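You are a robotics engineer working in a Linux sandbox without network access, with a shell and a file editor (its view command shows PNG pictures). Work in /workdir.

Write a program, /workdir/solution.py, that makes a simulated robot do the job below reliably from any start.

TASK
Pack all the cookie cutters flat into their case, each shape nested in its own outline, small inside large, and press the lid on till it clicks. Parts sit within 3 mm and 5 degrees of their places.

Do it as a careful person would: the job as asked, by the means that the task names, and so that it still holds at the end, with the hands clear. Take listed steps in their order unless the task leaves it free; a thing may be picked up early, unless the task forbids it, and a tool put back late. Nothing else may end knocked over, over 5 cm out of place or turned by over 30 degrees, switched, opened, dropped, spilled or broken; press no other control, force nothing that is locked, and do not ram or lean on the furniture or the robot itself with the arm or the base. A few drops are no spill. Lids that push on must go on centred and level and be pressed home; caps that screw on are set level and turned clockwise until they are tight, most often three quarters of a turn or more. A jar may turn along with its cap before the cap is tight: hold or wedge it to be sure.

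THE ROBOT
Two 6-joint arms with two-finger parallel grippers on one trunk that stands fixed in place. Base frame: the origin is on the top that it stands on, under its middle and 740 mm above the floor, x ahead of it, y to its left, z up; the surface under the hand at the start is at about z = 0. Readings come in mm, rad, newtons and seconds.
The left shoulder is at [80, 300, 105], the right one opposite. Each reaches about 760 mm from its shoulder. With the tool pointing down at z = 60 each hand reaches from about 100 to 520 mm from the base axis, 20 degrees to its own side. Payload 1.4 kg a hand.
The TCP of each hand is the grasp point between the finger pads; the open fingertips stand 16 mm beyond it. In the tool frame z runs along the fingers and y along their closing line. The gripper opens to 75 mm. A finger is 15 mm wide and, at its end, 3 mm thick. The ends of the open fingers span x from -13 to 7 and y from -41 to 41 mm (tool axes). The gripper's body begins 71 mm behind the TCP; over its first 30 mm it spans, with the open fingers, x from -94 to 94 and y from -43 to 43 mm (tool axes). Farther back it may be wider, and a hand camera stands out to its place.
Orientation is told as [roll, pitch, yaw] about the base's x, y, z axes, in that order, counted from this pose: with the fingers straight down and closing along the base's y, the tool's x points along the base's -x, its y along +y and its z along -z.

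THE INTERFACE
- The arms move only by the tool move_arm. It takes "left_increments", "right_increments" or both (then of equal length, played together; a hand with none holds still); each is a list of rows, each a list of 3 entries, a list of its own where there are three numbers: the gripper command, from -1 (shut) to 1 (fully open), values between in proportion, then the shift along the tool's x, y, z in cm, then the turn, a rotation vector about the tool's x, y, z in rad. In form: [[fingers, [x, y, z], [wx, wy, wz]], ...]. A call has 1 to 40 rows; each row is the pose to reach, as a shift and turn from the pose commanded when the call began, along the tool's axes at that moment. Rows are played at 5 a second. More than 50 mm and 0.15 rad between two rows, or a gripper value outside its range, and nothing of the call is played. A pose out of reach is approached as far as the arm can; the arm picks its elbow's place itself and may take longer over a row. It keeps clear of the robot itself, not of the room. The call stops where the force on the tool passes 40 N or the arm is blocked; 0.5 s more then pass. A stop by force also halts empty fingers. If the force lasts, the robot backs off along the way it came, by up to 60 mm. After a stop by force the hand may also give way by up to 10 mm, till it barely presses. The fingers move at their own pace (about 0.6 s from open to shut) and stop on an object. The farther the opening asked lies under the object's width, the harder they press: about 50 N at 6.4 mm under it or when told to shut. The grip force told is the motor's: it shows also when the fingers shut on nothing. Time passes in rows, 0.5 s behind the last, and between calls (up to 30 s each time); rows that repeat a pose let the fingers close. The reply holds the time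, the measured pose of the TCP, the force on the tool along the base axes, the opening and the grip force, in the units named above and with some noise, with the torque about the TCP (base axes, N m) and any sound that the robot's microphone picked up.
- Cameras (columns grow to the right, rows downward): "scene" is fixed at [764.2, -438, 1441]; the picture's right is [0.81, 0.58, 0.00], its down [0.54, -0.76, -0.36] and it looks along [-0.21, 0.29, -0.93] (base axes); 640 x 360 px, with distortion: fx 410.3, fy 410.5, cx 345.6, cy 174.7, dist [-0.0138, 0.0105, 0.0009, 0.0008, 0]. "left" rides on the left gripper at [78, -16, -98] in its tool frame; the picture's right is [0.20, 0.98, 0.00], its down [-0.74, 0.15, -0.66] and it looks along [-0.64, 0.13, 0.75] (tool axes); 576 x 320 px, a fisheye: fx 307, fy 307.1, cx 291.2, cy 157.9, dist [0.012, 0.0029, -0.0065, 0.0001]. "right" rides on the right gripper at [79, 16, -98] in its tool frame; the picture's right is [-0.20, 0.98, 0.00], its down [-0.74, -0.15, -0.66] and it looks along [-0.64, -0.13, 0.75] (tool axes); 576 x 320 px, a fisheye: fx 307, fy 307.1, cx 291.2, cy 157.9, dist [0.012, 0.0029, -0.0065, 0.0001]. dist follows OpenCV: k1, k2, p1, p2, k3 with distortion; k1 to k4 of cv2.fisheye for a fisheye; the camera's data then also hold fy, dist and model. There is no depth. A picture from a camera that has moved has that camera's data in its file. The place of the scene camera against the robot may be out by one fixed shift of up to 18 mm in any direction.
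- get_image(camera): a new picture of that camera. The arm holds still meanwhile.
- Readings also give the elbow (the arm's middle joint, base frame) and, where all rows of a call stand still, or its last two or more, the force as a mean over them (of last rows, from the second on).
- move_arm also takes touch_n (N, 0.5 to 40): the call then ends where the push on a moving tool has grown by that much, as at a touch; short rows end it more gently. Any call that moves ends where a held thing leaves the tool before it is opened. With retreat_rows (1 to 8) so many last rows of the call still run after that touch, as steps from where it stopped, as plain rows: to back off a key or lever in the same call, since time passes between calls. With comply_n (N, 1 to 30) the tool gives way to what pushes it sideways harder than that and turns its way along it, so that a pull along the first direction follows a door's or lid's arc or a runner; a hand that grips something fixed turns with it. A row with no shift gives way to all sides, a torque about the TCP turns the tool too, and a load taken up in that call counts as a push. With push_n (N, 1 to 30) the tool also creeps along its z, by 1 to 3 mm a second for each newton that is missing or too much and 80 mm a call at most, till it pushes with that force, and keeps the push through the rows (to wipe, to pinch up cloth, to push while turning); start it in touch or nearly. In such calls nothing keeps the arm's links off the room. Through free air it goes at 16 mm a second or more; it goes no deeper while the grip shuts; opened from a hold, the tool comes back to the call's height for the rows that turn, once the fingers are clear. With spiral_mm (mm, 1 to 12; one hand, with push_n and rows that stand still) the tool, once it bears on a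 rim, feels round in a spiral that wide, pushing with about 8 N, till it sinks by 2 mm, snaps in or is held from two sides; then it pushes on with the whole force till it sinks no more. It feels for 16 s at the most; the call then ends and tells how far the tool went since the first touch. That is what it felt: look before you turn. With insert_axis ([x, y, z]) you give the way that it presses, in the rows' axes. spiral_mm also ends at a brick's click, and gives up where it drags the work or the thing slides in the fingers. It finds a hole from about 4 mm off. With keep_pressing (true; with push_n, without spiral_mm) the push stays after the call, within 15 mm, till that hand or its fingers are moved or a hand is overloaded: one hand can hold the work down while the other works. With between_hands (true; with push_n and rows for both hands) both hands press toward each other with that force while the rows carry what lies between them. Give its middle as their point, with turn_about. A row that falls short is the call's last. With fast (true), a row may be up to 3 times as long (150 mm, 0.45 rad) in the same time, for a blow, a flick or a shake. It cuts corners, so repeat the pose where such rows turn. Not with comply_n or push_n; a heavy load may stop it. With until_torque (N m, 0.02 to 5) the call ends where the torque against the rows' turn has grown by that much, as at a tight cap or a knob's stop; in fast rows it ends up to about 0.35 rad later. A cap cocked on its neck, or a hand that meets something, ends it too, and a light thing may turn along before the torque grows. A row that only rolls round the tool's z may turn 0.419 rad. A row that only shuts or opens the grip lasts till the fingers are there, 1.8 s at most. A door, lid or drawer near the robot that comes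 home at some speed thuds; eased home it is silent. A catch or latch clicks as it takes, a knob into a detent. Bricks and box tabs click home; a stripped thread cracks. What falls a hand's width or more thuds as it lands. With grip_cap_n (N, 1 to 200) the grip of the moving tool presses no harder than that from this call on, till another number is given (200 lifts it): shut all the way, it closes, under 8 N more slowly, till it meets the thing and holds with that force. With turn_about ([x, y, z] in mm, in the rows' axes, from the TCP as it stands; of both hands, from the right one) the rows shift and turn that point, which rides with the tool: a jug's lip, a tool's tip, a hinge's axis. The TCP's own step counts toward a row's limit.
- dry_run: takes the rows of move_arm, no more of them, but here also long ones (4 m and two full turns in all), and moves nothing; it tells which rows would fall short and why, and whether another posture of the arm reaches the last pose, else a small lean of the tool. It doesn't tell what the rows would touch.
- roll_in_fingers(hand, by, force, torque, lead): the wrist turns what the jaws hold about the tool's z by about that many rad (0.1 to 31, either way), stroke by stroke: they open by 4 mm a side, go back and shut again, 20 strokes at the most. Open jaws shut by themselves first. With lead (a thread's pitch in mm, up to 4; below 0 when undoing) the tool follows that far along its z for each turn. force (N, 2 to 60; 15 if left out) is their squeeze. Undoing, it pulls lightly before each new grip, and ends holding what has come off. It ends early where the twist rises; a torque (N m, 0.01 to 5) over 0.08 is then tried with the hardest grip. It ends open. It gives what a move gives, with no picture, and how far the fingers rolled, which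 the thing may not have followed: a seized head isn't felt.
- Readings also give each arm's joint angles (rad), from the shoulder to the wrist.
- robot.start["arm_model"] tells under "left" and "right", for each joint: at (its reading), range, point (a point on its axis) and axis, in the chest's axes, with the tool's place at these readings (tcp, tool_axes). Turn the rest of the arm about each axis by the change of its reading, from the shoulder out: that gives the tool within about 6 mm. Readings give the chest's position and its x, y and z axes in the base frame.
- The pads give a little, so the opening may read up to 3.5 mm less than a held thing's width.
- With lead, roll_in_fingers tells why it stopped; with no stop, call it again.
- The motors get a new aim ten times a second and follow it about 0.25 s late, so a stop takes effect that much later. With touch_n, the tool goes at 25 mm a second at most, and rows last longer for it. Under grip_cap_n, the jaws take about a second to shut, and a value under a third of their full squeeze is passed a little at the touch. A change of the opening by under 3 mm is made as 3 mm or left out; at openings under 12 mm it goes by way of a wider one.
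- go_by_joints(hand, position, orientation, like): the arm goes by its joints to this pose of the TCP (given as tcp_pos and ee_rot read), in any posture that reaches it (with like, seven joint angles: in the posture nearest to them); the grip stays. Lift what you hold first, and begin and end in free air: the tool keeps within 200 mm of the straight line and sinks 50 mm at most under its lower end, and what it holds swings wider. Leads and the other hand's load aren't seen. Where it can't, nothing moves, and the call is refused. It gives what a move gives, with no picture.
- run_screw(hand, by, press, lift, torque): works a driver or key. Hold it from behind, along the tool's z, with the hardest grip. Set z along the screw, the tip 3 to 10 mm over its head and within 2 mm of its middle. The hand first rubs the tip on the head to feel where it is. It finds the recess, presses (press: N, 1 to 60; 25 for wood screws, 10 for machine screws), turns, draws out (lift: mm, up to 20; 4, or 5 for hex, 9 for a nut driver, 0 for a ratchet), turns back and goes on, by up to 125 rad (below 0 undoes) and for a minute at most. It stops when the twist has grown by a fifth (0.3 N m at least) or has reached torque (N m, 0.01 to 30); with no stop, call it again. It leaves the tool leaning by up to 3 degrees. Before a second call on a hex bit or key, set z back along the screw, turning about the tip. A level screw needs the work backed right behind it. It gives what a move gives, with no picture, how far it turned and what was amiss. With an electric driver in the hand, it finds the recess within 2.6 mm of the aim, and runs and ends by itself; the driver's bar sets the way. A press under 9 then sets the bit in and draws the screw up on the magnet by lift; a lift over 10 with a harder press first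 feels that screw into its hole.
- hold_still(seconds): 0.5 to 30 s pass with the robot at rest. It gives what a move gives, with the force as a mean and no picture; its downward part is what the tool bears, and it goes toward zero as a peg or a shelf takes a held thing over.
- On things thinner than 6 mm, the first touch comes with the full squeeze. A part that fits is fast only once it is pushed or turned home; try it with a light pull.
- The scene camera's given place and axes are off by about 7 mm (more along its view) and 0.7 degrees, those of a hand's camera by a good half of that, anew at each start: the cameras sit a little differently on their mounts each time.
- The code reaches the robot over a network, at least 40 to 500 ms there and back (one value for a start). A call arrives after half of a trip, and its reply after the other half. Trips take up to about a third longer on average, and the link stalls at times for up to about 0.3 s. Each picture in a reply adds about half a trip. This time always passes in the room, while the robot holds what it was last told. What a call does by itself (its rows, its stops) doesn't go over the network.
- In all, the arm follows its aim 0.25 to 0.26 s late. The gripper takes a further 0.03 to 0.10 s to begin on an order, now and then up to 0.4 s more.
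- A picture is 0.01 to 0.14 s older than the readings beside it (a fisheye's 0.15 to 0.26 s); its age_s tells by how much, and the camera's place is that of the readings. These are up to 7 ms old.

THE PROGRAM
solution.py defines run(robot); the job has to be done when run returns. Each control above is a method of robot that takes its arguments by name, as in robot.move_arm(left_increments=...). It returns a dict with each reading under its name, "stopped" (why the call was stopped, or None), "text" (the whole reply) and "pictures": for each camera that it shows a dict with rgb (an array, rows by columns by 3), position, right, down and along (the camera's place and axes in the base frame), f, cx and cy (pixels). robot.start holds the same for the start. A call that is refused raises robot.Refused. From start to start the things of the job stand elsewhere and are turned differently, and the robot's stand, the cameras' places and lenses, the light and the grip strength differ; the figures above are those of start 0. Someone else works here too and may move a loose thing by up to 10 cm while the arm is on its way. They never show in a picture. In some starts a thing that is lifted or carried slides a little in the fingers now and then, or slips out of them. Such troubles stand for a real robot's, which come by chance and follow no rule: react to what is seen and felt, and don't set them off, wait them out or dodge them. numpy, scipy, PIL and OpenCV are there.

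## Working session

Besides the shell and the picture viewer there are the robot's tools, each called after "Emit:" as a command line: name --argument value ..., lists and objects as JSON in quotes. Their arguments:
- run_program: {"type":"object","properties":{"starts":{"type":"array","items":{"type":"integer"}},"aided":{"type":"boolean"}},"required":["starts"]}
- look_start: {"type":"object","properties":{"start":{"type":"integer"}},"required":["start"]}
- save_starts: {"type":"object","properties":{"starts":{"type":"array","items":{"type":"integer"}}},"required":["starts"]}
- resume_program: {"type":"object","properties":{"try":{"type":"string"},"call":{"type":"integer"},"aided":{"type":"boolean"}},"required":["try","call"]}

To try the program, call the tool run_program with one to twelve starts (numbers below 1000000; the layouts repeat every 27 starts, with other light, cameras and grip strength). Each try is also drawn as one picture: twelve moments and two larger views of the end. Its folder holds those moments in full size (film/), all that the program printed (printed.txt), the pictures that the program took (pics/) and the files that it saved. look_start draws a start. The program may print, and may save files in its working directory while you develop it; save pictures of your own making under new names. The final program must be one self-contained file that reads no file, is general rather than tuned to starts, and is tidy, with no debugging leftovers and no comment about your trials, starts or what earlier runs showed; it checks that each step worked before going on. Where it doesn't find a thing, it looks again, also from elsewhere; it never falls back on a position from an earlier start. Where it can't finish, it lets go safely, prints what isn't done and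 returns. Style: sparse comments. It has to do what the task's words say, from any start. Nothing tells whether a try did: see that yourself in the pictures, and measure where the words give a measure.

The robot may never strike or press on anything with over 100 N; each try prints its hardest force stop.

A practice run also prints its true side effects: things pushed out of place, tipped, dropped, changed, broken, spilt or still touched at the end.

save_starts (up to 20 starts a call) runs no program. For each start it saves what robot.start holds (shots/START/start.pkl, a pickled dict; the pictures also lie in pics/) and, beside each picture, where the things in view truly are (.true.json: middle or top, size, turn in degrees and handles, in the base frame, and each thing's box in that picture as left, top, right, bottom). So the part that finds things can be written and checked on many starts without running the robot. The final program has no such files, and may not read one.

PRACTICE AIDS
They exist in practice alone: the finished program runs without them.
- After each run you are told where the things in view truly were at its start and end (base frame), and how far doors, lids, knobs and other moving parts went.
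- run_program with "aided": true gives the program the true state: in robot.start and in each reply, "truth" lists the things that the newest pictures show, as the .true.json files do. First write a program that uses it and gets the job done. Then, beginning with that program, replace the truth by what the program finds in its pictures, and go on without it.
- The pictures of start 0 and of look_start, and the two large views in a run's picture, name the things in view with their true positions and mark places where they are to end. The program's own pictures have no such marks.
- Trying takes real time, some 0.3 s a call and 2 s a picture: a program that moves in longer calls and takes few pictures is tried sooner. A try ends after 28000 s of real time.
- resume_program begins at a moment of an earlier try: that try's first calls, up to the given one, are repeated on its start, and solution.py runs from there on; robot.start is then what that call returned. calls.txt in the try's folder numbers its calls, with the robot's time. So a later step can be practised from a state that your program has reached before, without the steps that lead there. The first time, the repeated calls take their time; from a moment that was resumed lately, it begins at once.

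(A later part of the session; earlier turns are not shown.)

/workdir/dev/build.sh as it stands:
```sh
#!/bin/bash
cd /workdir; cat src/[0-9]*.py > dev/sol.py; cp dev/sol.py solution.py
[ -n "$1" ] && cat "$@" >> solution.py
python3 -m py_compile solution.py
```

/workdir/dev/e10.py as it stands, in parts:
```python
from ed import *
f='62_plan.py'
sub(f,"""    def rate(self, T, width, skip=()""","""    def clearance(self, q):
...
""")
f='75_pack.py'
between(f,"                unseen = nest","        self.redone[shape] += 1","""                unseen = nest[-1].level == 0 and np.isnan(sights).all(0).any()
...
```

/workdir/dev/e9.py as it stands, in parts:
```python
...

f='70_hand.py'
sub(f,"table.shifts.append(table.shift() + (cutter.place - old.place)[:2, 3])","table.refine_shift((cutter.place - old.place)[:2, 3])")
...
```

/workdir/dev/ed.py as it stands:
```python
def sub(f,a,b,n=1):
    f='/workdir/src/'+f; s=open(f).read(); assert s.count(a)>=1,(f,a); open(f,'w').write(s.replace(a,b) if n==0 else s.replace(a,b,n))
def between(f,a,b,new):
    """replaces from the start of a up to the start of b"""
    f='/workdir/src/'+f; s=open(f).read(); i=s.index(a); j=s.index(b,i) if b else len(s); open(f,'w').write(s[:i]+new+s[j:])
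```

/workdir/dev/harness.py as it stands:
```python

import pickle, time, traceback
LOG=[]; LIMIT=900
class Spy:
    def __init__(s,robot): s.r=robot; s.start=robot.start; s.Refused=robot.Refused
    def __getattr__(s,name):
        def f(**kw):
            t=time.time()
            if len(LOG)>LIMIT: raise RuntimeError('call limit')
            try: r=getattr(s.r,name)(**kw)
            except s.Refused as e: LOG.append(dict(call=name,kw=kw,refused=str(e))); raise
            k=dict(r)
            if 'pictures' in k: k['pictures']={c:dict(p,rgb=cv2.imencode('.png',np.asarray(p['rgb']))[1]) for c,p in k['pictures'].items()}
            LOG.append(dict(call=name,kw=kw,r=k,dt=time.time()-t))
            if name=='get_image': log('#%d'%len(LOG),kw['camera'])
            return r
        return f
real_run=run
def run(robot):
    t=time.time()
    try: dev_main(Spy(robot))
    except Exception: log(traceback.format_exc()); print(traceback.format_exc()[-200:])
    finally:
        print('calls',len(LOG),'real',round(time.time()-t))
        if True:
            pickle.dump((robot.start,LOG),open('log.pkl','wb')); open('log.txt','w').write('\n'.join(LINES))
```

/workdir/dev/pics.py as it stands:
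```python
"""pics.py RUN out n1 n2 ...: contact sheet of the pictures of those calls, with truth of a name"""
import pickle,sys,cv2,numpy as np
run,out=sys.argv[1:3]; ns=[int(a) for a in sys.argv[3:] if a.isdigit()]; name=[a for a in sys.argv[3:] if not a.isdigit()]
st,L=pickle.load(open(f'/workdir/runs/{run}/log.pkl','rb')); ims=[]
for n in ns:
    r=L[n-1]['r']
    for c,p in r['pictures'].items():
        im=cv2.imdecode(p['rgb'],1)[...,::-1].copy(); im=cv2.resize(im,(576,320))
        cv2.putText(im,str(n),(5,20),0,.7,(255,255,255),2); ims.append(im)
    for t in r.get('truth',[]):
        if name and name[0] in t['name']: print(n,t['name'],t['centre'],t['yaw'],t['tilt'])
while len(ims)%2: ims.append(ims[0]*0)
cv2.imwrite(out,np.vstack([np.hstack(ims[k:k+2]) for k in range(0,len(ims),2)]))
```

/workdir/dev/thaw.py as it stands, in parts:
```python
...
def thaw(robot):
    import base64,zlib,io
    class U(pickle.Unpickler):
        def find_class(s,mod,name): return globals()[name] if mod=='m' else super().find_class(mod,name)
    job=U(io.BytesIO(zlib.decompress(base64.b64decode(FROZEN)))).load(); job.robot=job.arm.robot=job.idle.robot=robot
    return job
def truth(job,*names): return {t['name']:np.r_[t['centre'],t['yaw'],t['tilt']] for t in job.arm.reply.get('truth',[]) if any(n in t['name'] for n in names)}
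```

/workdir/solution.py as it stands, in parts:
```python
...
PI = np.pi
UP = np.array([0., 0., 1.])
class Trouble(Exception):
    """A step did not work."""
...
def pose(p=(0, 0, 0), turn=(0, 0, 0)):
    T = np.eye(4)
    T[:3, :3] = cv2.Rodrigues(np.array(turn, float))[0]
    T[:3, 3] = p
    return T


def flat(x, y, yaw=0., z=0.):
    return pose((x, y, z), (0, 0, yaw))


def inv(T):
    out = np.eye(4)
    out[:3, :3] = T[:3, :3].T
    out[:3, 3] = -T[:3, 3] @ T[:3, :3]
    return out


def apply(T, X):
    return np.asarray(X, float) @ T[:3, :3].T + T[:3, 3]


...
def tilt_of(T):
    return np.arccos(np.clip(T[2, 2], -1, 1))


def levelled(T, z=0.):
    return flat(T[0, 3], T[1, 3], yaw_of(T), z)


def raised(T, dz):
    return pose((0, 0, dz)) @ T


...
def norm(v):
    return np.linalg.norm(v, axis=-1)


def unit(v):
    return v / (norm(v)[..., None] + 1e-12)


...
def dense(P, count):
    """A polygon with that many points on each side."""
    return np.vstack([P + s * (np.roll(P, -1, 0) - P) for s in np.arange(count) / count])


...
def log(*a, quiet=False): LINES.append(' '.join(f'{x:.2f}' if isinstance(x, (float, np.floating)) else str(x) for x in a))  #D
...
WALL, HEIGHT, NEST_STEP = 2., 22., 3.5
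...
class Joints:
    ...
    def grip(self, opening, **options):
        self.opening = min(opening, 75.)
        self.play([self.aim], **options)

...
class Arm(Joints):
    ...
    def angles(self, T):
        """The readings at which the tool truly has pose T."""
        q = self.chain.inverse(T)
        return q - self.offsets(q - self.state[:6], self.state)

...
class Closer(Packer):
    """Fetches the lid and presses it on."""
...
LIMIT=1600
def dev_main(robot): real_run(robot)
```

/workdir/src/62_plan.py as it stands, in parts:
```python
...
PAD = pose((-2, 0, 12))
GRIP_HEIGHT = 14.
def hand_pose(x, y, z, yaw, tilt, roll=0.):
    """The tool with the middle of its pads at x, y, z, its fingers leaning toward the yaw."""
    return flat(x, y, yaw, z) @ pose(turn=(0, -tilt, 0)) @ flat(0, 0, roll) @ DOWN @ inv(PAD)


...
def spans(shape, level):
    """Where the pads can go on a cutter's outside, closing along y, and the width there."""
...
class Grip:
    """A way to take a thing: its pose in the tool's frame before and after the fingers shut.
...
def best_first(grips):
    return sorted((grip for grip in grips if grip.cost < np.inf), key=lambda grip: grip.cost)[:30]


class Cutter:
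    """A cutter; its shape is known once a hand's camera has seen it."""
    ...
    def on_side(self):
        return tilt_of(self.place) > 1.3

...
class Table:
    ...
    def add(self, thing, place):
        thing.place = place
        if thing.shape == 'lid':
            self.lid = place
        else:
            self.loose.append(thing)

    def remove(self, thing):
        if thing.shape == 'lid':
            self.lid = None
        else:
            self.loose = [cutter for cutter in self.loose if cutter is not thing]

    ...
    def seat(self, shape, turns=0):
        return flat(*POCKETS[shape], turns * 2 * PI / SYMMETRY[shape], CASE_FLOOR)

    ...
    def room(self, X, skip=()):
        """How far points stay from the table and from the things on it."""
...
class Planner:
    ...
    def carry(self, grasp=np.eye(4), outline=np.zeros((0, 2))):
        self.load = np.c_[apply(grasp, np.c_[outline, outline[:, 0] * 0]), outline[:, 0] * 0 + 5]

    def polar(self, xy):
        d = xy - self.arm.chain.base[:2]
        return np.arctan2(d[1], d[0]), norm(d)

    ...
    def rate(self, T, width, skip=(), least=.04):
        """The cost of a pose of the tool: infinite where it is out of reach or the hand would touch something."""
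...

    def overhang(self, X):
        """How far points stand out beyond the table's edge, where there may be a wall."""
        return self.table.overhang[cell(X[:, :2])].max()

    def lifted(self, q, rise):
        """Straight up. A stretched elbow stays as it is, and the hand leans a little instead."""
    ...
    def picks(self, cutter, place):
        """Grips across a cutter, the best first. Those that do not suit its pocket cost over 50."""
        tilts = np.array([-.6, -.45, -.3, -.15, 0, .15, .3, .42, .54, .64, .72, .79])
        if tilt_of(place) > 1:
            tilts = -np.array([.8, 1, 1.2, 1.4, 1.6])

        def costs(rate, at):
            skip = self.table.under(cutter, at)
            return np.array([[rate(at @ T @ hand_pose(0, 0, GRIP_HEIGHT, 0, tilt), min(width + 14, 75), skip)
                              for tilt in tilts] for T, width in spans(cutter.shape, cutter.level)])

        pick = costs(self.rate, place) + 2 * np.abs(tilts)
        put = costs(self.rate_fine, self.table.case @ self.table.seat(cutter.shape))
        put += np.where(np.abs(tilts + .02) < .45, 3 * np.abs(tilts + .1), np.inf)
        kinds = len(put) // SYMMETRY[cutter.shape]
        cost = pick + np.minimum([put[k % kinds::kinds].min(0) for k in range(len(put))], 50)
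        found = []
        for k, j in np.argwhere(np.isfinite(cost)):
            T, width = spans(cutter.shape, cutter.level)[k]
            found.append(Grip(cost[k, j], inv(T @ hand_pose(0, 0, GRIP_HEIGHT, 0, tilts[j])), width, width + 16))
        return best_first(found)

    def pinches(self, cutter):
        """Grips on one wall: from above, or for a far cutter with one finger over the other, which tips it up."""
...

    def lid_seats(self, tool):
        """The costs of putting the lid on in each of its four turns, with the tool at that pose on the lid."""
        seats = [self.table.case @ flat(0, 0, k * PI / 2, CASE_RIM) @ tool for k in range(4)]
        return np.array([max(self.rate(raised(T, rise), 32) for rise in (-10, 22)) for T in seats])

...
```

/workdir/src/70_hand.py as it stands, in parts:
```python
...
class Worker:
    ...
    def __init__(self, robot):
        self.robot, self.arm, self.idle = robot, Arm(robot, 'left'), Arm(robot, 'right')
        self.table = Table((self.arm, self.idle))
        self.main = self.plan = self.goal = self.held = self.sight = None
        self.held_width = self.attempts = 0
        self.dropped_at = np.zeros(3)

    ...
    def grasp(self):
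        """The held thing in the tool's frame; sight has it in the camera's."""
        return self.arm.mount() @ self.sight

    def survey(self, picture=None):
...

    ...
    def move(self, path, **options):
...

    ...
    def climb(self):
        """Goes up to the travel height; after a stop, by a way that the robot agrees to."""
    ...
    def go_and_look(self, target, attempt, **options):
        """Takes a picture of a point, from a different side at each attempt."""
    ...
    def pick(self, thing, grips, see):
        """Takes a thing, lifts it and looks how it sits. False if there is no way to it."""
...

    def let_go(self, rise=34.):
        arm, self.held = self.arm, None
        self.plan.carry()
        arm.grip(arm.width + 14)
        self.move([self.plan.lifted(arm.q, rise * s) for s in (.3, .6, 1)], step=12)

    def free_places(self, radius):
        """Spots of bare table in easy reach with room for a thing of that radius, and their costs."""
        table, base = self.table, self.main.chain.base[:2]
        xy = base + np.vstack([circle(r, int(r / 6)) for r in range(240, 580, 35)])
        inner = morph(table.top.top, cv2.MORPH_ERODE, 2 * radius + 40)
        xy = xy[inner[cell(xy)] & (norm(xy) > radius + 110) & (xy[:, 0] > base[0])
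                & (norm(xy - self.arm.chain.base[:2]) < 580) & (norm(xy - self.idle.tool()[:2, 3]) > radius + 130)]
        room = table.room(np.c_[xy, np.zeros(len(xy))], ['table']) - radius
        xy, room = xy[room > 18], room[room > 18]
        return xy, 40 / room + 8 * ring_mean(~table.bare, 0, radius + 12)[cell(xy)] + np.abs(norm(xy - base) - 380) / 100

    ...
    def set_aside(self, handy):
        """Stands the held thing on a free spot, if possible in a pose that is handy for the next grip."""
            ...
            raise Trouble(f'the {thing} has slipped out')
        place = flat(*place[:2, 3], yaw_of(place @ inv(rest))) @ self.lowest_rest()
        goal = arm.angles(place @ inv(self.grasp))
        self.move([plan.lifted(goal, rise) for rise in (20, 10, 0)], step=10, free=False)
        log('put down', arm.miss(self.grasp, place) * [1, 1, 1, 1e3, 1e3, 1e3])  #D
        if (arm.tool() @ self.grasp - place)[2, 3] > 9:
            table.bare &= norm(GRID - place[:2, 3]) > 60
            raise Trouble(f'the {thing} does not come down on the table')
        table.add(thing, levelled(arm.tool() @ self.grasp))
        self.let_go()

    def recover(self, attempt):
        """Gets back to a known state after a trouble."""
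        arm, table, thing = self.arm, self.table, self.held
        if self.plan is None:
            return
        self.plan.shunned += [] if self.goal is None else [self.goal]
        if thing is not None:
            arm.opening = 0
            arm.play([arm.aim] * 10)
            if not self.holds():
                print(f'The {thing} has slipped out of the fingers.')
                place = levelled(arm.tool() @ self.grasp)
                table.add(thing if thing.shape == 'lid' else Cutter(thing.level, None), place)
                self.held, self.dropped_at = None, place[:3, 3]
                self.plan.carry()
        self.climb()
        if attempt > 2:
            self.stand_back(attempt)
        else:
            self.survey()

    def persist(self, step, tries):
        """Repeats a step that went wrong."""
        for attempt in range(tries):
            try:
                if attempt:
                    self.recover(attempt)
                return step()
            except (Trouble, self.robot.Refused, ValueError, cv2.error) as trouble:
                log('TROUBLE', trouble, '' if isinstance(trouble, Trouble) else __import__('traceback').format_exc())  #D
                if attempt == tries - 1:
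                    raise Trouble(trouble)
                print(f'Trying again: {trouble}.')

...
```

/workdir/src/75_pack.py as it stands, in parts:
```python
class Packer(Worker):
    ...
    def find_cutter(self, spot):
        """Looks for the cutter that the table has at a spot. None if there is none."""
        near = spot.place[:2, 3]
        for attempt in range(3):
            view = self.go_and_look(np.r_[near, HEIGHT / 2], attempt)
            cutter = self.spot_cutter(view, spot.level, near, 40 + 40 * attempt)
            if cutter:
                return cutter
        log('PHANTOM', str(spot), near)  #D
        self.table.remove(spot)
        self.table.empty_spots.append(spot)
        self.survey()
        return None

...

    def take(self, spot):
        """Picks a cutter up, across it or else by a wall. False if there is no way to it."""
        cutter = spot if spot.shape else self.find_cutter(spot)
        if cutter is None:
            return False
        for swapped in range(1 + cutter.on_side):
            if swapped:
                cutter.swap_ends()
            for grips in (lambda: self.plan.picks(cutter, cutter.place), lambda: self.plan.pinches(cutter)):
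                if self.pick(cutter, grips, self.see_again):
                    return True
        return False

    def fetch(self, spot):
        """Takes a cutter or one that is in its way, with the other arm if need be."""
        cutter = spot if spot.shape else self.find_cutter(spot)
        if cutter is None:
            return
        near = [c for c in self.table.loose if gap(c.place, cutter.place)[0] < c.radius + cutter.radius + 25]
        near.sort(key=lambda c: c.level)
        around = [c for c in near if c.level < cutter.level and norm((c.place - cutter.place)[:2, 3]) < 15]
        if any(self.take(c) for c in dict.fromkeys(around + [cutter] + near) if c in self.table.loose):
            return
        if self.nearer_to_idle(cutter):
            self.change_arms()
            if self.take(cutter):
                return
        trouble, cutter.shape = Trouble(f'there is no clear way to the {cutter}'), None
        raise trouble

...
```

View /workdir/dev/o.png

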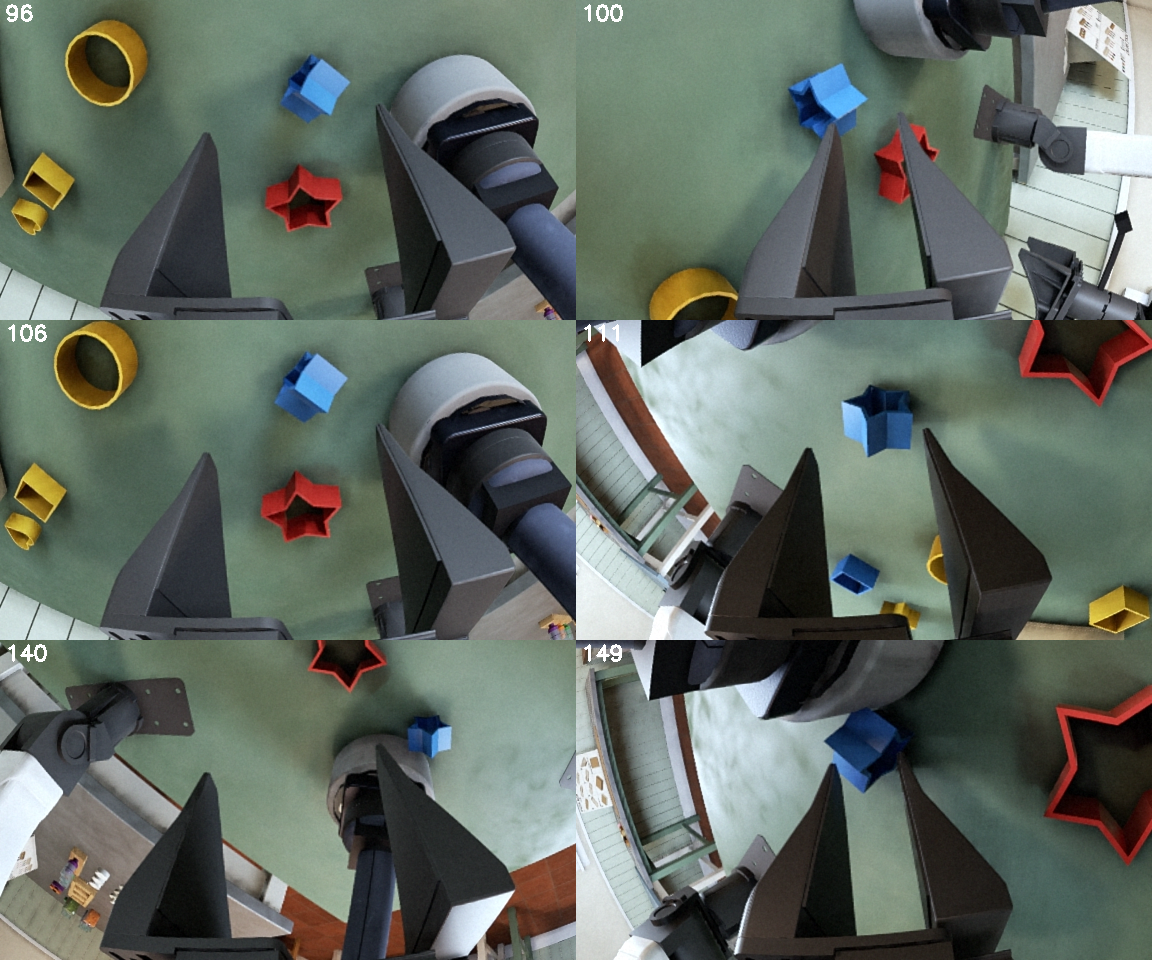

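```bash
cd /workdir/dev && PYTHONPATH=. python3 - <<'EOF'
from ed import *
sub('62_plan.py','''    def lid_seats(self, tool):
''','''    def straddles(self, cutter):
        """Grips on both rims of a cutter that lies on its side."""
        top, found = np.arctan2(cutter.place[2, 1], cutter.place[2, 0]), []
        radius = norm(dense(cutter.outline, 8)).min() - 7
        for turn, side, opening in itertools.product(np.arange(-4, 5) * .2, (-1, 1), (HEIGHT + 30, HEIGHT + 16)):
            T = (flat(0, 0, top + turn, HEIGHT / 2) @ pose((radius, 0, 0), (0, -PI / 2, 0))
                 @ flat(0, 0, side * PI / 2) @ inv(PAD))
            cost = self.rate(cutter.place @ T, opening, [cutter]) + 2 * abs(turn) + 120 / opening
            found.append(Grip(cost, inv(T), HEIGHT, opening))
        return best_first(found)

    def lid_seats(self, tool):
''')
sub('62_plan.py','return tilt_of(self.place) > 1.3','return tilt_of(self.place) > 1')
sub('62_plan.py','''        if tilt_of(place) > 1:
            tilts =''','''        if tilt_of(place) > 1:
            tilts =''')
between('75_pack.py','    def take(self, spot):','    def fetch(self, spot):','''    def take(self, spot):
        """Picks a cutter up, across it or else by a wall. False if there is no way to it."""
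        cutter, plan = spot if spot.shape else self.find_cutter(spot), self.plan
        if cutter is None:
            return False
        # From above, one on its side shows too few edges for a closer look; the wide open fingers need none.
        if cutter.on_side and self.pick(cutter, lambda: plan.straddles(cutter), lambda cutter: None):
            return True
        return (self.pick(cutter, lambda: plan.picks(cutter, cutter.place), self.see_again)
                or self.pick(cutter, lambda: plan.pinches(cutter), self.see_again))

''')
sub('75_pack.py','''self.go_and_look(np.r_[near, HEIGHT / 2], attempt)
''','''self.go_and_look(np.r_[near, HEIGHT / 2], attempt + self.setbacks)
''')
sub('70_hand.py','self.held_width = self.attempts = 0','self.held_width = self.attempts = self.setbacks = 0')
sub('70_hand.py','''        for attempt in range(tries):
            try:
                if attempt:
                    self.recover(attempt)
''','''        for attempt in range(tries):
            try:
                self.setbacks = attempt
                if attempt:
                    self.recover(attempt)
''')
sub('70_hand.py','''        if thing is not None:
            arm.opening = 0
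''','''        for cutter in table.loose:
            if cutter.on_side:
                cutter.shape = None
        if thing is not None:
            arm.opening = 0
''')
between('70_hand.py','    def let_go(self, rise=34.):','    def free_places','''    def let_go(self, rise=34., back=0.):
        """Opens the fingers and lifts them, after drawing them back by that much from under a leaning thing."""
        arm, self.held = self.arm, None
        self.plan.carry()
        arm.grip(arm.width + 14)
        if back:
            self.move([arm.angles(flat(*-back * unit(arm.tool()[:2, 2])) @ arm.tool())], step=6, free=False)
        self.move([self.plan.lifted(arm.q, rise * s) for s in (.3, .6, 1)], step=12)

''')
sub('70_hand.py','''        table.add(thing, levelled(arm.tool() @ self.grasp))
        self.let_go()
''','''        table.add(thing, levelled(arm.tool() @ self.grasp))
        self.let_go(back=34 * (abs(self.grasp[1, 2]) > .8))
''')
EOF
cat > m6.py <<'EOF'
LIMIT=1500
def truth_of(name):
    for e in LOG[::-1]:
        for t in e.get('r',{}).get('truth',[]):
            if t['name']==name: return t['centre'],t['tilt']
def dev_main(robot):
    job=Closer(robot); job.persist(job.prepare,3); table=job.table; res=[]
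    spots=sorted(table.loose,key=lambda c:abs(job.plan.polar(c.place[:2,3])[1]-420))
    rng=np.random.default_rng(int(table.loose[0].place[0,3])%1000)
    for spot in spots[:7]:
        if len(LOG)>620: break
        try:
            job.survey()
            spot=min(table.loose,key=lambda c:norm((c.place-spot.place)[:2,3]))
            c=job.find_cutter(spot)
            if c is None: continue
            def grips():
                return best_first([Grip(job.plan.rate(c.place@T@hand_pose(0,0,GRIP_HEIGHT,0,t),w+14,[c])+rng.random(),inv(T@hand_pose(0,0,GRIP_HEIGHT,0,t)),w,w+16) for T,w in spans(c.shape,c.level) for t in (.72,.79)])
            if not job.pick(c,grips,job.see_again): continue
            def rest():
                tool,P=inv(job.grasp),c.outline
                T=pose(turn=PI/2*unit(np.cross(UP,tool[:3,2])))
                return raised(T,1-apply(T,np.c_[P,P[:,0]*0])[:,2].min())
            job.lowest_rest=rest
            try: job.set_aside(lambda p:True)
            finally: del job.lowest_rest
            name=str(c); at=job.arm.tool()[:2,3]
            job.climb(); table.remove(c); table.add(Cutter(c.level,None),flat(*c.place[:2,3])); job.survey()
            before=truth_of(name); n=len(LOG); log('DRILL',name,before)
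            if before[1]<60: continue
            count=[0]; lev=c.level; near=np.array(before[0][:2])
            def step():
                count[0]+=1
                if job.held is None:
                    s=min([x for x in table.loose if x.level==lev],key=lambda x:norm(x.place[:2,3]-near))
                    job.fetch(s)
                if job.held is None: raise Trouble('nothing taken')
                job.set_aside(lambda p:True); job.climb(); job.survey()
            try: job.persist(step,5)
            except Trouble as e: log('GAVE UP',e)
            after=truth_of(name); res.append(f"{name[:2]}{name.split()[1][:2]} n{count[0]} t{after[1]}"); log('RESULT',name,count[0],n,len(LOG),before,after)
        except Trouble as e:
            log('SETUP trouble',e)
            try:
                job.recover(1)
                if job.held: job.set_aside(lambda p:True)
            except Trouble: pass
    print('; '.join(res))
EOF
sed -i 's/^def dev_main(robot):$/def dev_main(robot):\n    global print\n    say=print; print=lambda *a:None/; s/^    print(.; .\.join(res))/    print=say; print("; ".join(res))/' m6.py; sed -i 's/say=print;/import builtins; say=builtins.print;/' m6.py; cd ..; dev/build.sh dev/harness.py dev/m6.py; tail -3 solution.py
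```

```text
                if job.held: job.set_aside(lambda p:True)
            except Trouble: pass
    print=say; print("; ".join(res))
```

Emit:
run_program --starts '[13,14,19,4]' --aided true

```text
start 13: the program ran to its end; ended at 416 s after 273 calls; force stops 0; side effects: none; picture: runs/048_start13/film.png
truly, at the start (base frame, mm): large star cutter middle [197.0, 226.0, 11.0], turned 176.0 degrees; medium star cutter middle [499.0, -10.0, 11.0], turned -79.0 degrees; small star cutter middle [211.0, 127.0, 11.0], turned -41.0 degrees; large heart cutter middle [267.0, -295.0, 11.0], turned -162.0 degrees; medium heart cutter middle [366.0, 164.0, 11.0], turned -48.0 degrees; small heart cutter middle [583.0, -330.0, 11.0], turned 68.0 degrees; large round cutter middle [510.0, -459.0, 11.0], turned -122.0 degrees; medium round cutter middle [451.0, -340.0, 11.0], turned 87.0 degrees; small round cutter middle [653.0, -384.0, 11.0], turned 73.0 degrees; tiny round cutter middle [294.0, 76.0, 11.0], turned -62.0 degrees; large square cutter middle [537.0, 117.0, 11.0], turned 145.0 degrees; medium square cutter middle [192.0, -83.0, 11.0], turned -131.0 degrees; small square cutter middle [168.0, 78.0, 11.0], turned -151.0 degrees; cutter case lid middle [694.0, -154.0, 21.0], turned -58.0 degrees; cookie cutter case middle [368.0, -127.0, 18.0], turned -45.0 degrees
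truly, at the end (base frame, mm): large star cutter middle [197.0, 226.0, 11.0], turned 176.0 degrees; medium star cutter middle [537.0, -423.0, 11.0], turned -139.0 degrees; small star cutter middle [278.0, 136.0, 11.0], turned 70.0 degrees; large heart cutter middle [267.0, -295.0, 11.0], turned -162.0 degrees; medium heart cutter middle [366.0, 164.0, 11.0], turned -48.0 degrees; small heart cutter middle [321.0, -566.0, 11.0], turned 63.0 degrees; large round cutter middle [406.0, -472.0, 11.0], turned -171.0 degrees; medium round cutter middle [451.0, -340.0, 11.0], turned 87.0 degrees; small round cutter middle [653.0, -384.0, 11.0], turned 73.0 degrees; tiny round cutter middle [262.0, 21.0, 11.0], turned -59.0 degrees; large square cutter middle [537.0, 117.0, 11.0], turned 145.0 degrees; medium square cutter middle [192.0, -83.0, 11.0], turned -131.0 degrees; small square cutter middle [141.0, 33.0, 11.0], turned -179.0 degrees; cutter case lid middle [694.0, -154.0, 21.0], turned -58.0 degrees; cookie cutter case middle [368.0, -127.0, 18.0], turned -45.0 degrees
smst n2 t180; smhe n2 t0; mest n1 t0
calls 273 real 485

start 14: the program ran to its end; ended at 284 s after 182 calls; force stops 0; side effects: none; picture: runs/048_start14/film.png
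truly, at the start (base frame, mm): large star cutter middle [23.0, -130.0, 11.0], turned 24.0 degrees; medium star cutter middle [253.0, 25.0, 11.0], turned -2.0 degrees; small star cutter middle [125.0, -120.0, 11.0], turned 118.0 degrees; large heart cutter middle [422.0, -499.0, 11.0], turned -161.0 degrees; medium heart cutter middle [424.0, 93.0, 11.0], turned -132.0 degrees; small heart cutter middle [426.0, -311.0, 11.0], turned 41.0 degrees; large round cutter middle [261.0, -302.0, 11.0], turned -58.0 degrees; medium round cutter middle [219.0, -223.0, 11.0], turned -126.0 degrees; small round cutter middle [609.0, 64.0, 11.0], turned 50.0 degrees; tiny round cutter middle [168.0, -21.0, 11.0], turned 29.0 degrees; large square cutter middle [485.0, -20.0, 11.0], turned -44.0 degrees; medium square cutter middle [159.0, 207.0, 11.0], turned -133.0 degrees; small square cutter middle [105.0, 73.0, 11.0], turned -147.0 degrees; cutter case lid middle [685.0, -235.0, 21.0], turned -131.0 degrees; cookie cutter case middle [368.0, -127.0, 18.0], turned -45.0 degrees
truly, at the end (base frame, mm): large star cutter middle [23.0, -130.0, 11.0], turned 24.0 degrees; medium star cutter middle [253.0, 25.0, 11.0], turned -2.0 degrees; large heart cutter middle [348.0, -473.0, 11.0], turned 28.0 degrees; medium heart cutter middle [336.0, 187.0, 11.0], turned 125.0 degrees; small heart cutter middle [426.0, -311.0, 11.0], turned 41.0 degrees; large round cutter middle [261.0, -302.0, 11.0], turned -58.0 degrees; medium round cutter middle [219.0, -223.0, 11.0], turned -126.0 degrees; small round cutter middle [609.0, 64.0, 11.0], turned 50.0 degrees; large square cutter middle [485.0, -20.0, 11.0], turned -44.0 degrees; medium square cutter middle [159.0, 207.0, 11.0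], turned -133.0 degrees; small square cutter middle [105.0, 73.0, 11.0], turned -147.0 degrees; cutter case lid middle [685.0, -235.0, 21.0], turned -131.0 degrees; cookie cutter case middle [368.0, -127.0, 18.0], turned -45.0 degrees
lahe n1 t180; mehe n2 t180
calls 182 real 310

start 19: the program ran to its end; ended at 314 s after 225 calls; force stops 0; side effects: none; picture: runs/048_start19/film.png
truly, at the start (base frame, mm): large star cutter middle [340.0, 56.0, 11.0], turned 60.0 degrees; medium star cutter middle [474.0, 26.0, 11.0], turned -96.0 degrees; small star cutter middle [210.0, -12.0, 11.0], turned 170.0 degrees; large heart cutter middle [277.0, -318.0, 11.0], turned -135.0 degrees; medium heart cutter middle [194.0, 195.0, 11.0], turned -22.0 degrees; small heart cutter middle [377.0, -399.0, 11.0], turned -112.0 degrees; large round cutter middle [527.0, -457.0, 11.0], turned -2.0 degrees; medium round cutter middle [70.0, -103.0, 11.0], turned 85.0 degrees; small round cutter middle [441.0, -291.0, 11.0], turned 57.0 degrees; tiny round cutter middle [89.0, 97.0, 11.0], turned 27.0 degrees; large square cutter middle [512.0, -340.0, 11.0], turned 36.0 degrees; medium square cutter middle [135.0, -161.0, 11.0], turned 70.0 degrees; small square cutter middle [552.0, -23.0, 11.0], turned -9.0 degrees; cutter case lid middle [706.0, -102.0, 21.0], turned -140.0 degrees; cookie cutter case middle [368.0, -127.0, 18.0], turned -45.0 degrees
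truly, at the end (base frame, mm): 
lasq n1 t180; laro n1 t174
calls 225 real 363

start 4: the program ran to its end; ended at 467 s after 295 calls; force stops 0; side effects: none; picture: runs/048_start4/film.png
truly, at the start (base frame, mm): large star cutter middle [240.0, 155.0, 11.0], turned 57.0 degrees; medium star cutter middle [317.0, -90.0, 11.0], turned -100.0 degrees; small star cutter middle [160.0, -113.0, 11.0], turned 60.0 degrees; large heart cutter middle [386.0, -583.0, 11.0], turned 50.0 degrees; medium heart cutter middle [320.0, 37.0, 11.0], turned -115.0 degrees; small heart cutter middle [657.0, -461.0, 11.0], turned 0.0 degrees; large round cutter middle [467.0, -430.0, 11.0], turned -29.0 degrees; medium round cutter middle [210.0, 48.0, 11.0], turned -177.0 degrees; small round cutter middle [563.0, -486.0, 11.0], turned -153.0 degrees; tiny round cutter middle [216.0, -278.0, 11.0], turned 83.0 degrees; large square cutter middle [619.0, -305.0, 11.0], turned 127.0 degrees; medium square cutter middle [514.0, -60.0, 11.0], turned -156.0 degrees; small square cutter middle [578.0, -30.0, 11.0], turned -30.0 degrees; cutter case lid middle [736.0, -189.0, 21.0], turned -134.0 degrees
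truly, at the end (base frame, mm): large star cutter middle [207.0, 85.0, 11.0], turned 30.0 degrees; medium star cutter middle [291.0, -4.0, 11.0], turned 177.0 degrees; small star cutter middle [160.0, -113.0, 11.0], turned 60.0 degrees; large heart cutter middle [316.0, -570.0, 11.0], turned -4.0 degrees; medium heart cutter middle [381.0, 14.0, 11.0], turned 74.0 degrees; small heart cutter middle [657.0, -461.0, 11.0], turned 0.0 degrees; large round cutter middle [390.0, -431.0, 11.0], turned 20.0 degrees; medium round cutter middle [122.0, 75.0, 11.0], turned -49.0 degrees; small round cutter middle [563.0, -486.0, 11.0], turned -153.0 degrees; tiny round cutter middle [216.0, -278.0, 11.0], turned 83.0 degrees; large square cutter middle [619.0, -305.0, 11.0], turned 127.0 degrees; medium square cutter middle [514.0, -60.0, 11.0], turned -156.0 degrees; small square cutter middle [578.0, -30.0, 11.0], turned -30.0 degrees; cutter case lid middle [736.0, -189.0, 21.0], turned -134.0 degrees; cookie cutter case middle [438.0, -198.0, 18.0], turned -45.0 degrees
mehe n1 t180; lahe n1 t0; mero n1 t0; last n1 t0; mest n1 t0
calls 295 real 549
```

```bash
cd /workdir; for s in 13 14 19 4; do echo == $s; grep -E '^(DRILL|RESULT|TROUBLE|SETUP|GAVE)' runs/048_start$s/log.txt | cut -c1-170; done
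```

```text
== 13
SETUP trouble the medium round cutter is not where it was
SETUP trouble there is no free spot for the small square cutter
SETUP trouble there is no free spot for the tiny round cutter
DRILL small star cutter ([265.0, 133.0, 14.0], 90)
TROUBLE the small star cutter does not show in the fingers 
RESULT small star cutter 2 119 145 ([265.0, 133.0, 14.0], 90) ([278.0, 136.0, 11.0], 180)
DRILL large round cutter ([406.0, -472.0, 11.0], 0)
DRILL small heart cutter ([533.0, -494.0, 13.0], 90)
TROUBLE the small heart cutter does not show in the fingers 
RESULT small heart cutter 2 198 225 ([533.0, -494.0, 13.0], 90) ([321.0, -566.0, 11.0], 0)
DRILL medium star cutter ([543.0, -273.0, 19.0], 90)
RESULT medium star cutter 1 251 273 ([543.0, -273.0, 19.0], 90) ([537.0, -423.0, 11.0], 0)
== 14
DRILL large heart cutter ([371.0, -536.0, 27.0], 90)
RESULT large heart cutter 1 54 75 ([371.0, -536.0, 27.0], 90) ([348.0, -473.0, 11.0], 180)
SETUP trouble the medium star cutter is not where it was
SETUP trouble the small square cutter is not where it was
SETUP trouble the large square cutter is not where it was
DRILL medium heart cutter ([319.0, 109.0, 23.0], 90)
TROUBLE the medium heart cutter does not show in the fingers 
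RESULT medium heart cutter 2 153 182 ([319.0, 109.0, 23.0], 90) ([336.0, 187.0, 11.0], 180)
== 19
SETUP trouble there is no free spot for the tiny round cutter
DRILL large square cutter ([343.0, -551.0, 25.0], 90)
RESULT large square cutter 1 77 98 ([343.0, -551.0, 25.0], 90) ([364.0, -624.0, 11.0], 180)
SETUP trouble the large star cutter is not where it was
SETUP trouble the small round cutter is not where it was
DRILL large round cutter ([466.0, -514.0, 30.0], 90)
RESULT large round cutter 1 148 170 ([466.0, -514.0, 30.0], 90) ([401.0, -525.0, 14.0], 174)
DRILL small heart cutter ([377.0, -399.0, 11.0], 0)
SETUP trouble there is no free spot for the small star cutter
== 4
DRILL medium heart cutter ([370.0, 30.0, 23.0], 90)
RESULT medium heart cutter 1 55 77 ([370.0, 30.0, 23.0], 90) ([381.0, 14.0, 11.0], 180)
DRILL large round cutter ([390.0, -431.0, 11.0], 0)
DRILL large heart cutter ([294.0, -549.0, 19.0], 90)
RESULT large heart cutter 1 126 147 ([294.0, -549.0, 19.0], 90) ([316.0, -570.0, 11.0], 0)
DRILL medium round cutter ([129.0, 65.0, 27.0], 90)
RESULT medium round cutter 1 171 194 ([129.0, 65.0, 27.0], 90) ([122.0, 75.0, 11.0], 0)
DRILL large star cutter ([232.0, 81.0, 23.0], 90)
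RESULT large star cutter 1 218 241 ([232.0, 81.0, 23.0], 90) ([207.0, 85.0, 11.0], 0)
DRILL medium star cutter ([248.0, -22.0, 22.0], 90)
RESULT medium star cutter 1 267 290 ([248.0, -22.0, 22.0], 90) ([291.0, -4.0, 11.0], 0)
```

```bash
cd /workdir; diff -r src src_bak_047 | head -120
```

```text
diff -r src/62_plan.py src_bak_047/62_plan.py
93c93
<         return tilt_of(self.place) > 1
---
>         return tilt_of(self.place) > 1.3
428,438d427
<         return best_first(found)
< 
<     def straddles(self, cutter):
<         """Grips on both rims of a cutter that lies on its side."""
<         top, found = np.arctan2(cutter.place[2, 1], cutter.place[2, 0]), []
<         radius = norm(dense(cutter.outline, 8)).min() - 7
<         for turn, side, opening in itertools.product(np.arange(-4, 5) * .2, (-1, 1), (HEIGHT + 30, HEIGHT + 16)):
<             T = (flat(0, 0, top + turn, HEIGHT / 2) @ pose((radius, 0, 0), (0, -PI / 2, 0))
<                  @ flat(0, 0, side * PI / 2) @ inv(PAD))
<             cost = self.rate(cutter.place @ T, opening, [cutter]) + 2 * abs(turn) + 120 / opening
<             found.append(Grip(cost, inv(T), HEIGHT, opening))
diff -r src/70_hand.py src_bak_047/70_hand.py
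13c13
<         self.held_width = self.attempts = self.setbacks = 0
---
>         self.held_width = self.attempts = 0
414,415c414
<     def let_go(self, rise=34., back=0.):
<         """Opens the fingers and lifts them, after drawing them back by that much from under a leaning thing."""
---
>     def let_go(self, rise=34.):
419,420d417
<         if back:
<             self.move([arm.angles(flat(*-back * unit(arm.tool()[:2, 2])) @ arm.tool())], step=6, free=False)
479c476
<         self.let_go(back=34 * (abs(self.grasp[1, 2]) > .8))
---
>         self.let_go()
487,489d483
<         for cutter in table.loose:
<             if cutter.on_side:
<                 cutter.shape = None
509d502
<                 self.setbacks = attempt
diff -r src/75_pack.py src_bak_047/75_pack.py
196c196
<             view = self.go_and_look(np.r_[near, HEIGHT / 2], attempt + self.setbacks)
---
>             view = self.go_and_look(np.r_[near, HEIGHT / 2], attempt)
224c224
<         cutter, plan = spot if spot.shape else self.find_cutter(spot), self.plan
---
>         cutter = spot if spot.shape else self.find_cutter(spot)
227,231c227,233
<         # From above, one on its side shows too few edges for a closer look; the wide open fingers need none.
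<         if cutter.on_side and self.pick(cutter, lambda: plan.straddles(cutter), lambda cutter: None):
<             return True
<         return (self.pick(cutter, lambda: plan.picks(cutter, cutter.place), self.see_again)
<                 or self.pick(cutter, lambda: plan.pinches(cutter), self.see_again))
---
>         for swapped in range(1 + cutter.on_side):
>             if swapped:
>                 cutter.swap_ends()
>             for grips in (lambda: self.plan.picks(cutter, cutter.place), lambda: self.plan.pinches(cutter)):
>                 if self.pick(cutter, grips, self.see_again):
>                     return True
>         return False
```

```bash
cd /workdir; for s in 13 14 19; do echo == $s; grep -E '^(pick|again|SETUP|#.*right|at grasp)' runs/048_start$s/log.txt | grep -B6 'SETUP.*not where' | cut -c1-130; done | head -70
```

```text
== 13
pick medium round cutter [ 452.2 -340.    -0.2] cost 0.77 q [-324.3  283.2 2034.8  419.1 -703.1 -986.3] tilt 0.79 68.84
#38 right
again 0.96 107 [  0.5  -1.6   0.8 -12.5  -0.3   0.6]
#40 right
again 0.46 53 [ -0.1   0.6  -2.2 -48.5  66.8  35.5]
again 0.46 53 [ -0.1   0.6  -2.2 -48.5  66.8  35.5]
SETUP trouble the medium round cutter is not where it was
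== 14
pick medium star cutter [260.4  23.4   0.2] cost 0.81 q [  789.8   499.3  1654.4  1109.3  -721.6 -1755.3] tilt 0.72 59.48
#84 right
again 0.96 105 [-1.  -0.1 -0.8  1.7  1.3  0.3]
#86 right
again 0.00 0 [0. 0. 0. 0. 0. 0.]
again 0.00 0 [-4.8 -4.2  1.8  3.  15.  43.4]
SETUP trouble the medium star cutter is not where it was
--
pick small square cutter [112.7  76.7   0.2] cost 1.48 q [1256.5  172.5 2147.4  346.6 -547.8 -794.8] tilt 0.72 53.00
#97 right
again 0.97 93 [ -0.2   1.2   2.4 -14.8  -7.9 -14.6]
#99 right
again 0.59 57 [  0.8  -0.6  -0.3  -4.4 -12.6 -49.6]
again 0.59 57 [  0.8  -0.6  -0.3  -4.4 -12.6 -49.6]
SETUP trouble the small square cutter is not where it was
--
pick large square cutter [492.7 -19.6   0.3] cost 1.04 q [ 534.2  537.1 1674.5  254.3 -177.2 -243.2] tilt 0.72 67.00
#115 right
again 0.95 93 [ -0.2   0.8   0.3   7.9 -12.6  -0.8]
#117 right
again 0.00 0 [0. 0. 0. 0. 0. 0.]
again 0.00 0 [   4.4    7.6   15.    -7.9 -106.5   56.5]
SETUP trouble the large square cutter is not where it was
== 19
pick large star cutter [335.5  62.5  -0.1] cost 0.87 q [ 764.9  436.3 1783.1  394.6 -517.3 -777.5] tilt 0.72 69.37
#108 right
again 0.91 107 [-0.3  0.1  0.9 11.4 -3.5  4.8]
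#110 right
again 0.00 0 [0. 0. 0. 0. 0. 0.]
again 0.00 0 [-3.1  4.7 -0.1  7.4  5.8 38.4]
SETUP trouble the large star cutter is not where it was
--
pick small round cutter [ 435.5 -286.1   -0.5] cost 0.51 q [ 226.   173.8 2148.8  327.6  598.1  818.8] tilt 0.72 61.78
#121 right
again 0.76 61 [  2.5   0.3   2.8  -8.7 -12.5 -33.8]
#123 right
again 0.00 0 [0. 0. 0. 0. 0. 0.]
again 0.00 0 [ 11.    6.2   9.9 -42.8 -60.7  85.9]
SETUP trouble the small round cutter is not where it was
```

```bash
cd /workdir/dev; python3 pics.py 048_start13 a.png 38 40 "medium round"; python3 pics.py 048_start14 b.png 84 86 115 117 "medium star"; python3 pics.py 048_start14 c.png 115 117 "large square"; python3 -c "
import cv2,numpy as np
cv2.imwrite('o.png',np.vstack([cv2.imread('a.png'),cv2.imread('b.png')]))"
```

```text
38 medium round cutter [451.0, -340.0, 11.0] 87.0 0
40 medium round cutter [451.0, -340.0, 11.0] 87.0 0
84 medium star cutter [253.0, 25.0, 11.0] -2.0 0
86 medium star cutter [253.0, 25.0, 11.0] -2.0 0
115 medium star cutter [253.0, 25.0, 11.0] -2.0 0
117 medium star cutter [253.0, 25.0, 11.0] -2.0 0
115 large square cutter [485.0, -20.0, 11.0] -44.0 0
117 large square cutter [485.0, -20.0, 11.0] -44.0 0
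```

View /workdir/dev/o.png

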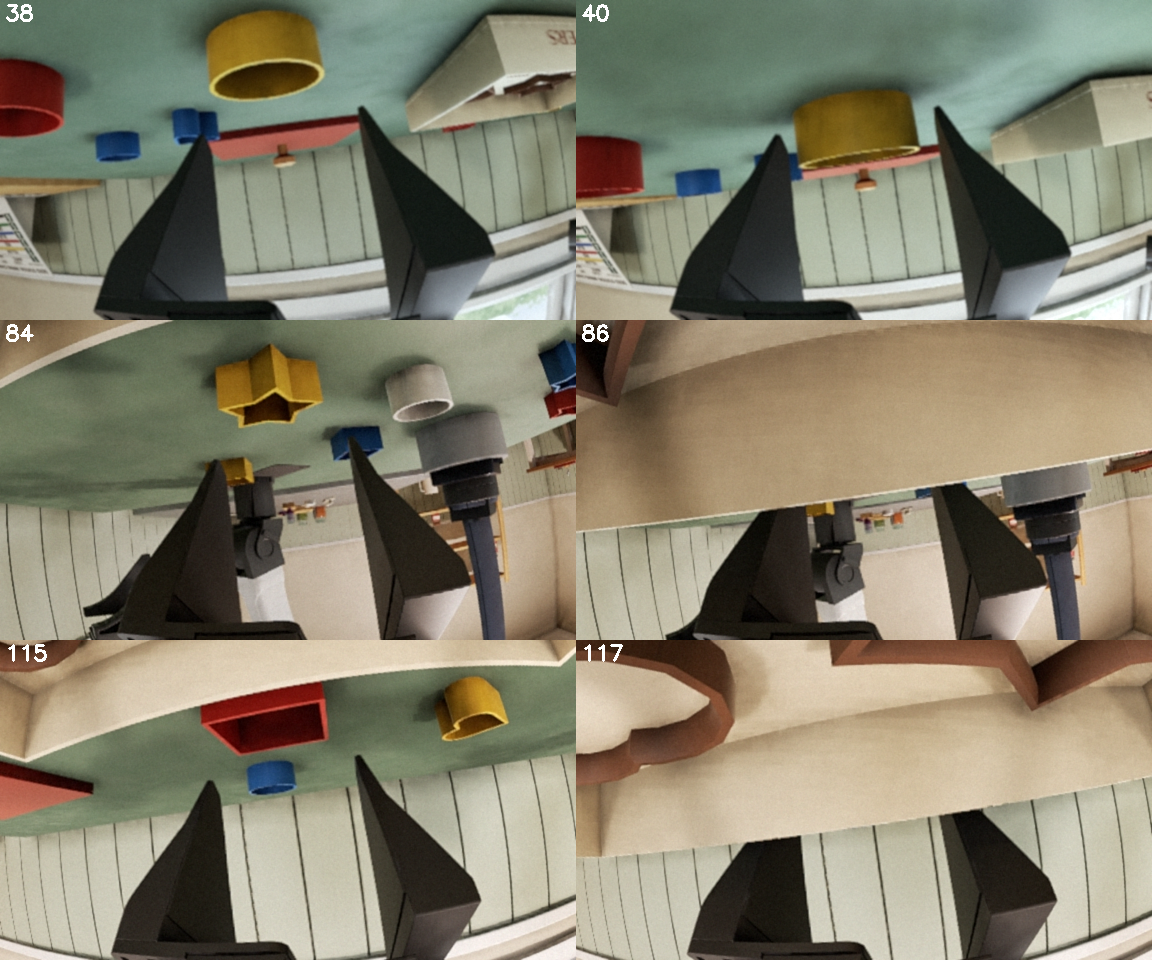

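```bash
cd /workdir/dev && PYTHONPATH=. python3 - <<'EOF'
from ed import *
sub('62_plan.py','''    def overhang(self, X):
''','''    def rate_in_view(self, T, width, skip):
        """The cost of a pose at which the camera has to see what stands between the fingers."""
        cost, sight_line = self.rate(T, width, skip), apply(T, np.linspace(self.arm.seat[:3, 3], PAD[:3, 3], 24)[:17])
        return cost + 6 * (cost < np.inf and self.table.room(sight_line, skip).min() < 2)

    def overhang(self, X):
''')
sub('62_plan.py','pick = costs(self.rate, place)','pick = costs(self.rate_in_view, place)')
EOF
cat freeze.py thaw.py cont.py; python3 freeze.py 047_start223 73 & python3 freeze.py 047_start223 126; wait; ls frozen | tail -4
```

```text
"""freeze.py RUN N: program state after call N -> dev/frozen.py (for resume_program with dev/thaw.py)"""
from rp import *
import base64,zlib,os
run,n=sys.argv[1],int(sys.argv[2]); m,job,views=state(run,n); sys.modules['m']=m
job.robot=None
for a in (job.arm,job.idle): a.robot=None; a.reply={k:v for k,v in a.reply.items() if k!='pictures'}
job.table.top=None
os.makedirs('frozen',exist_ok=True)
open(f'frozen/{run}_{n}.py','w').write('FROZEN=%r\n'%base64.b64encode(zlib.compress(pickle.dumps(job))))
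print(m.LINES[-3:])
LIMIT=1600
def thaw(robot):
    import base64,zlib,io
    class U(pickle.Unpickler):
        def find_class(s,mod,name): return globals()[name] if mod=='m' else super().find_class(mod,name)
    job=U(io.BytesIO(zlib.decompress(base64.b64decode(FROZEN)))).load(); job.robot=job.arm.robot=job.idle.robot=robot
    return job
def truth(job,*names): return {t['name']:np.r_[t['centre'],t['yaw'],t['tilt']] for t in job.arm.reply.get('truth',[]) if any(n in t['name'] for n in names)}
def dev_main(robot):
    job=thaw(robot); job.survey(); job.pack(); job.persist(job.close,12); print('done')
Trying again: the arm was stopped.
["STOP : [62.0, -295.1, 369.0] right joints allow a turn about the tool's z of: [1.396, -2.967] chest position: [0.0, -0.1, 104.9] chest axes: [[1.0, 0.0, 0.0], [0.0, 1.0, 0.0], [0.0, 0.0, 1.0]] stopped in row 6 (right hand): the held thing left the tool; the commanded pose is now the measured one", 'follow [-1.   0.5 -4.4 -3.6  0.3 -3.3] [ 0 -1 -1  1  0  0]', 'TROUBLE the arm was stopped ']
Trying again: the arm was stopped.
The small star cutter has slipped out of the fingers.
Trying again: the small star cutter is not where it was.
Trying again: the small star cutter is not where it was.
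Trying again: the arm was stopped.
["STOP : [66.0, -284.1, 369.2] right joints allow a turn about the tool's z of: [3.142, -1.222] chest position: [0.0, -0.1, 104.9] chest axes: [[1.0, 0.0, 0.0], [0.0, 1.0, 0.0], [0.0, 0.0, 1.0]] stopped in row 5 (right hand): the held thing left the tool; the commanded pose is now the measured one", 'follow [-0.6 -0.4  3.2 -7.3  0.1 -4.4] [ 0 -1 -1  1  0  0]', 'TROUBLE the arm was stopped ']
038_start62_741.py
042_start105_828.py
047_start223_126.py
047_start223_73.py
```

```bash
cd /workdir; cat > dev/cont2.py <<'EOF'
def dev_main(robot):
    job=thaw(robot); job.setbacks=0; job.survey(); job.recover(1)
    for _ in range(6):
        if job.table.nests['star']: break
        job.persist(job.pack_next,14)
    print('done',truth(job,'small star'))
EOF
dev/build.sh dev/harness.py dev/frozen/047_start223_126.py dev/thaw.py dev/cont2.py
```

```text
(no output)
```

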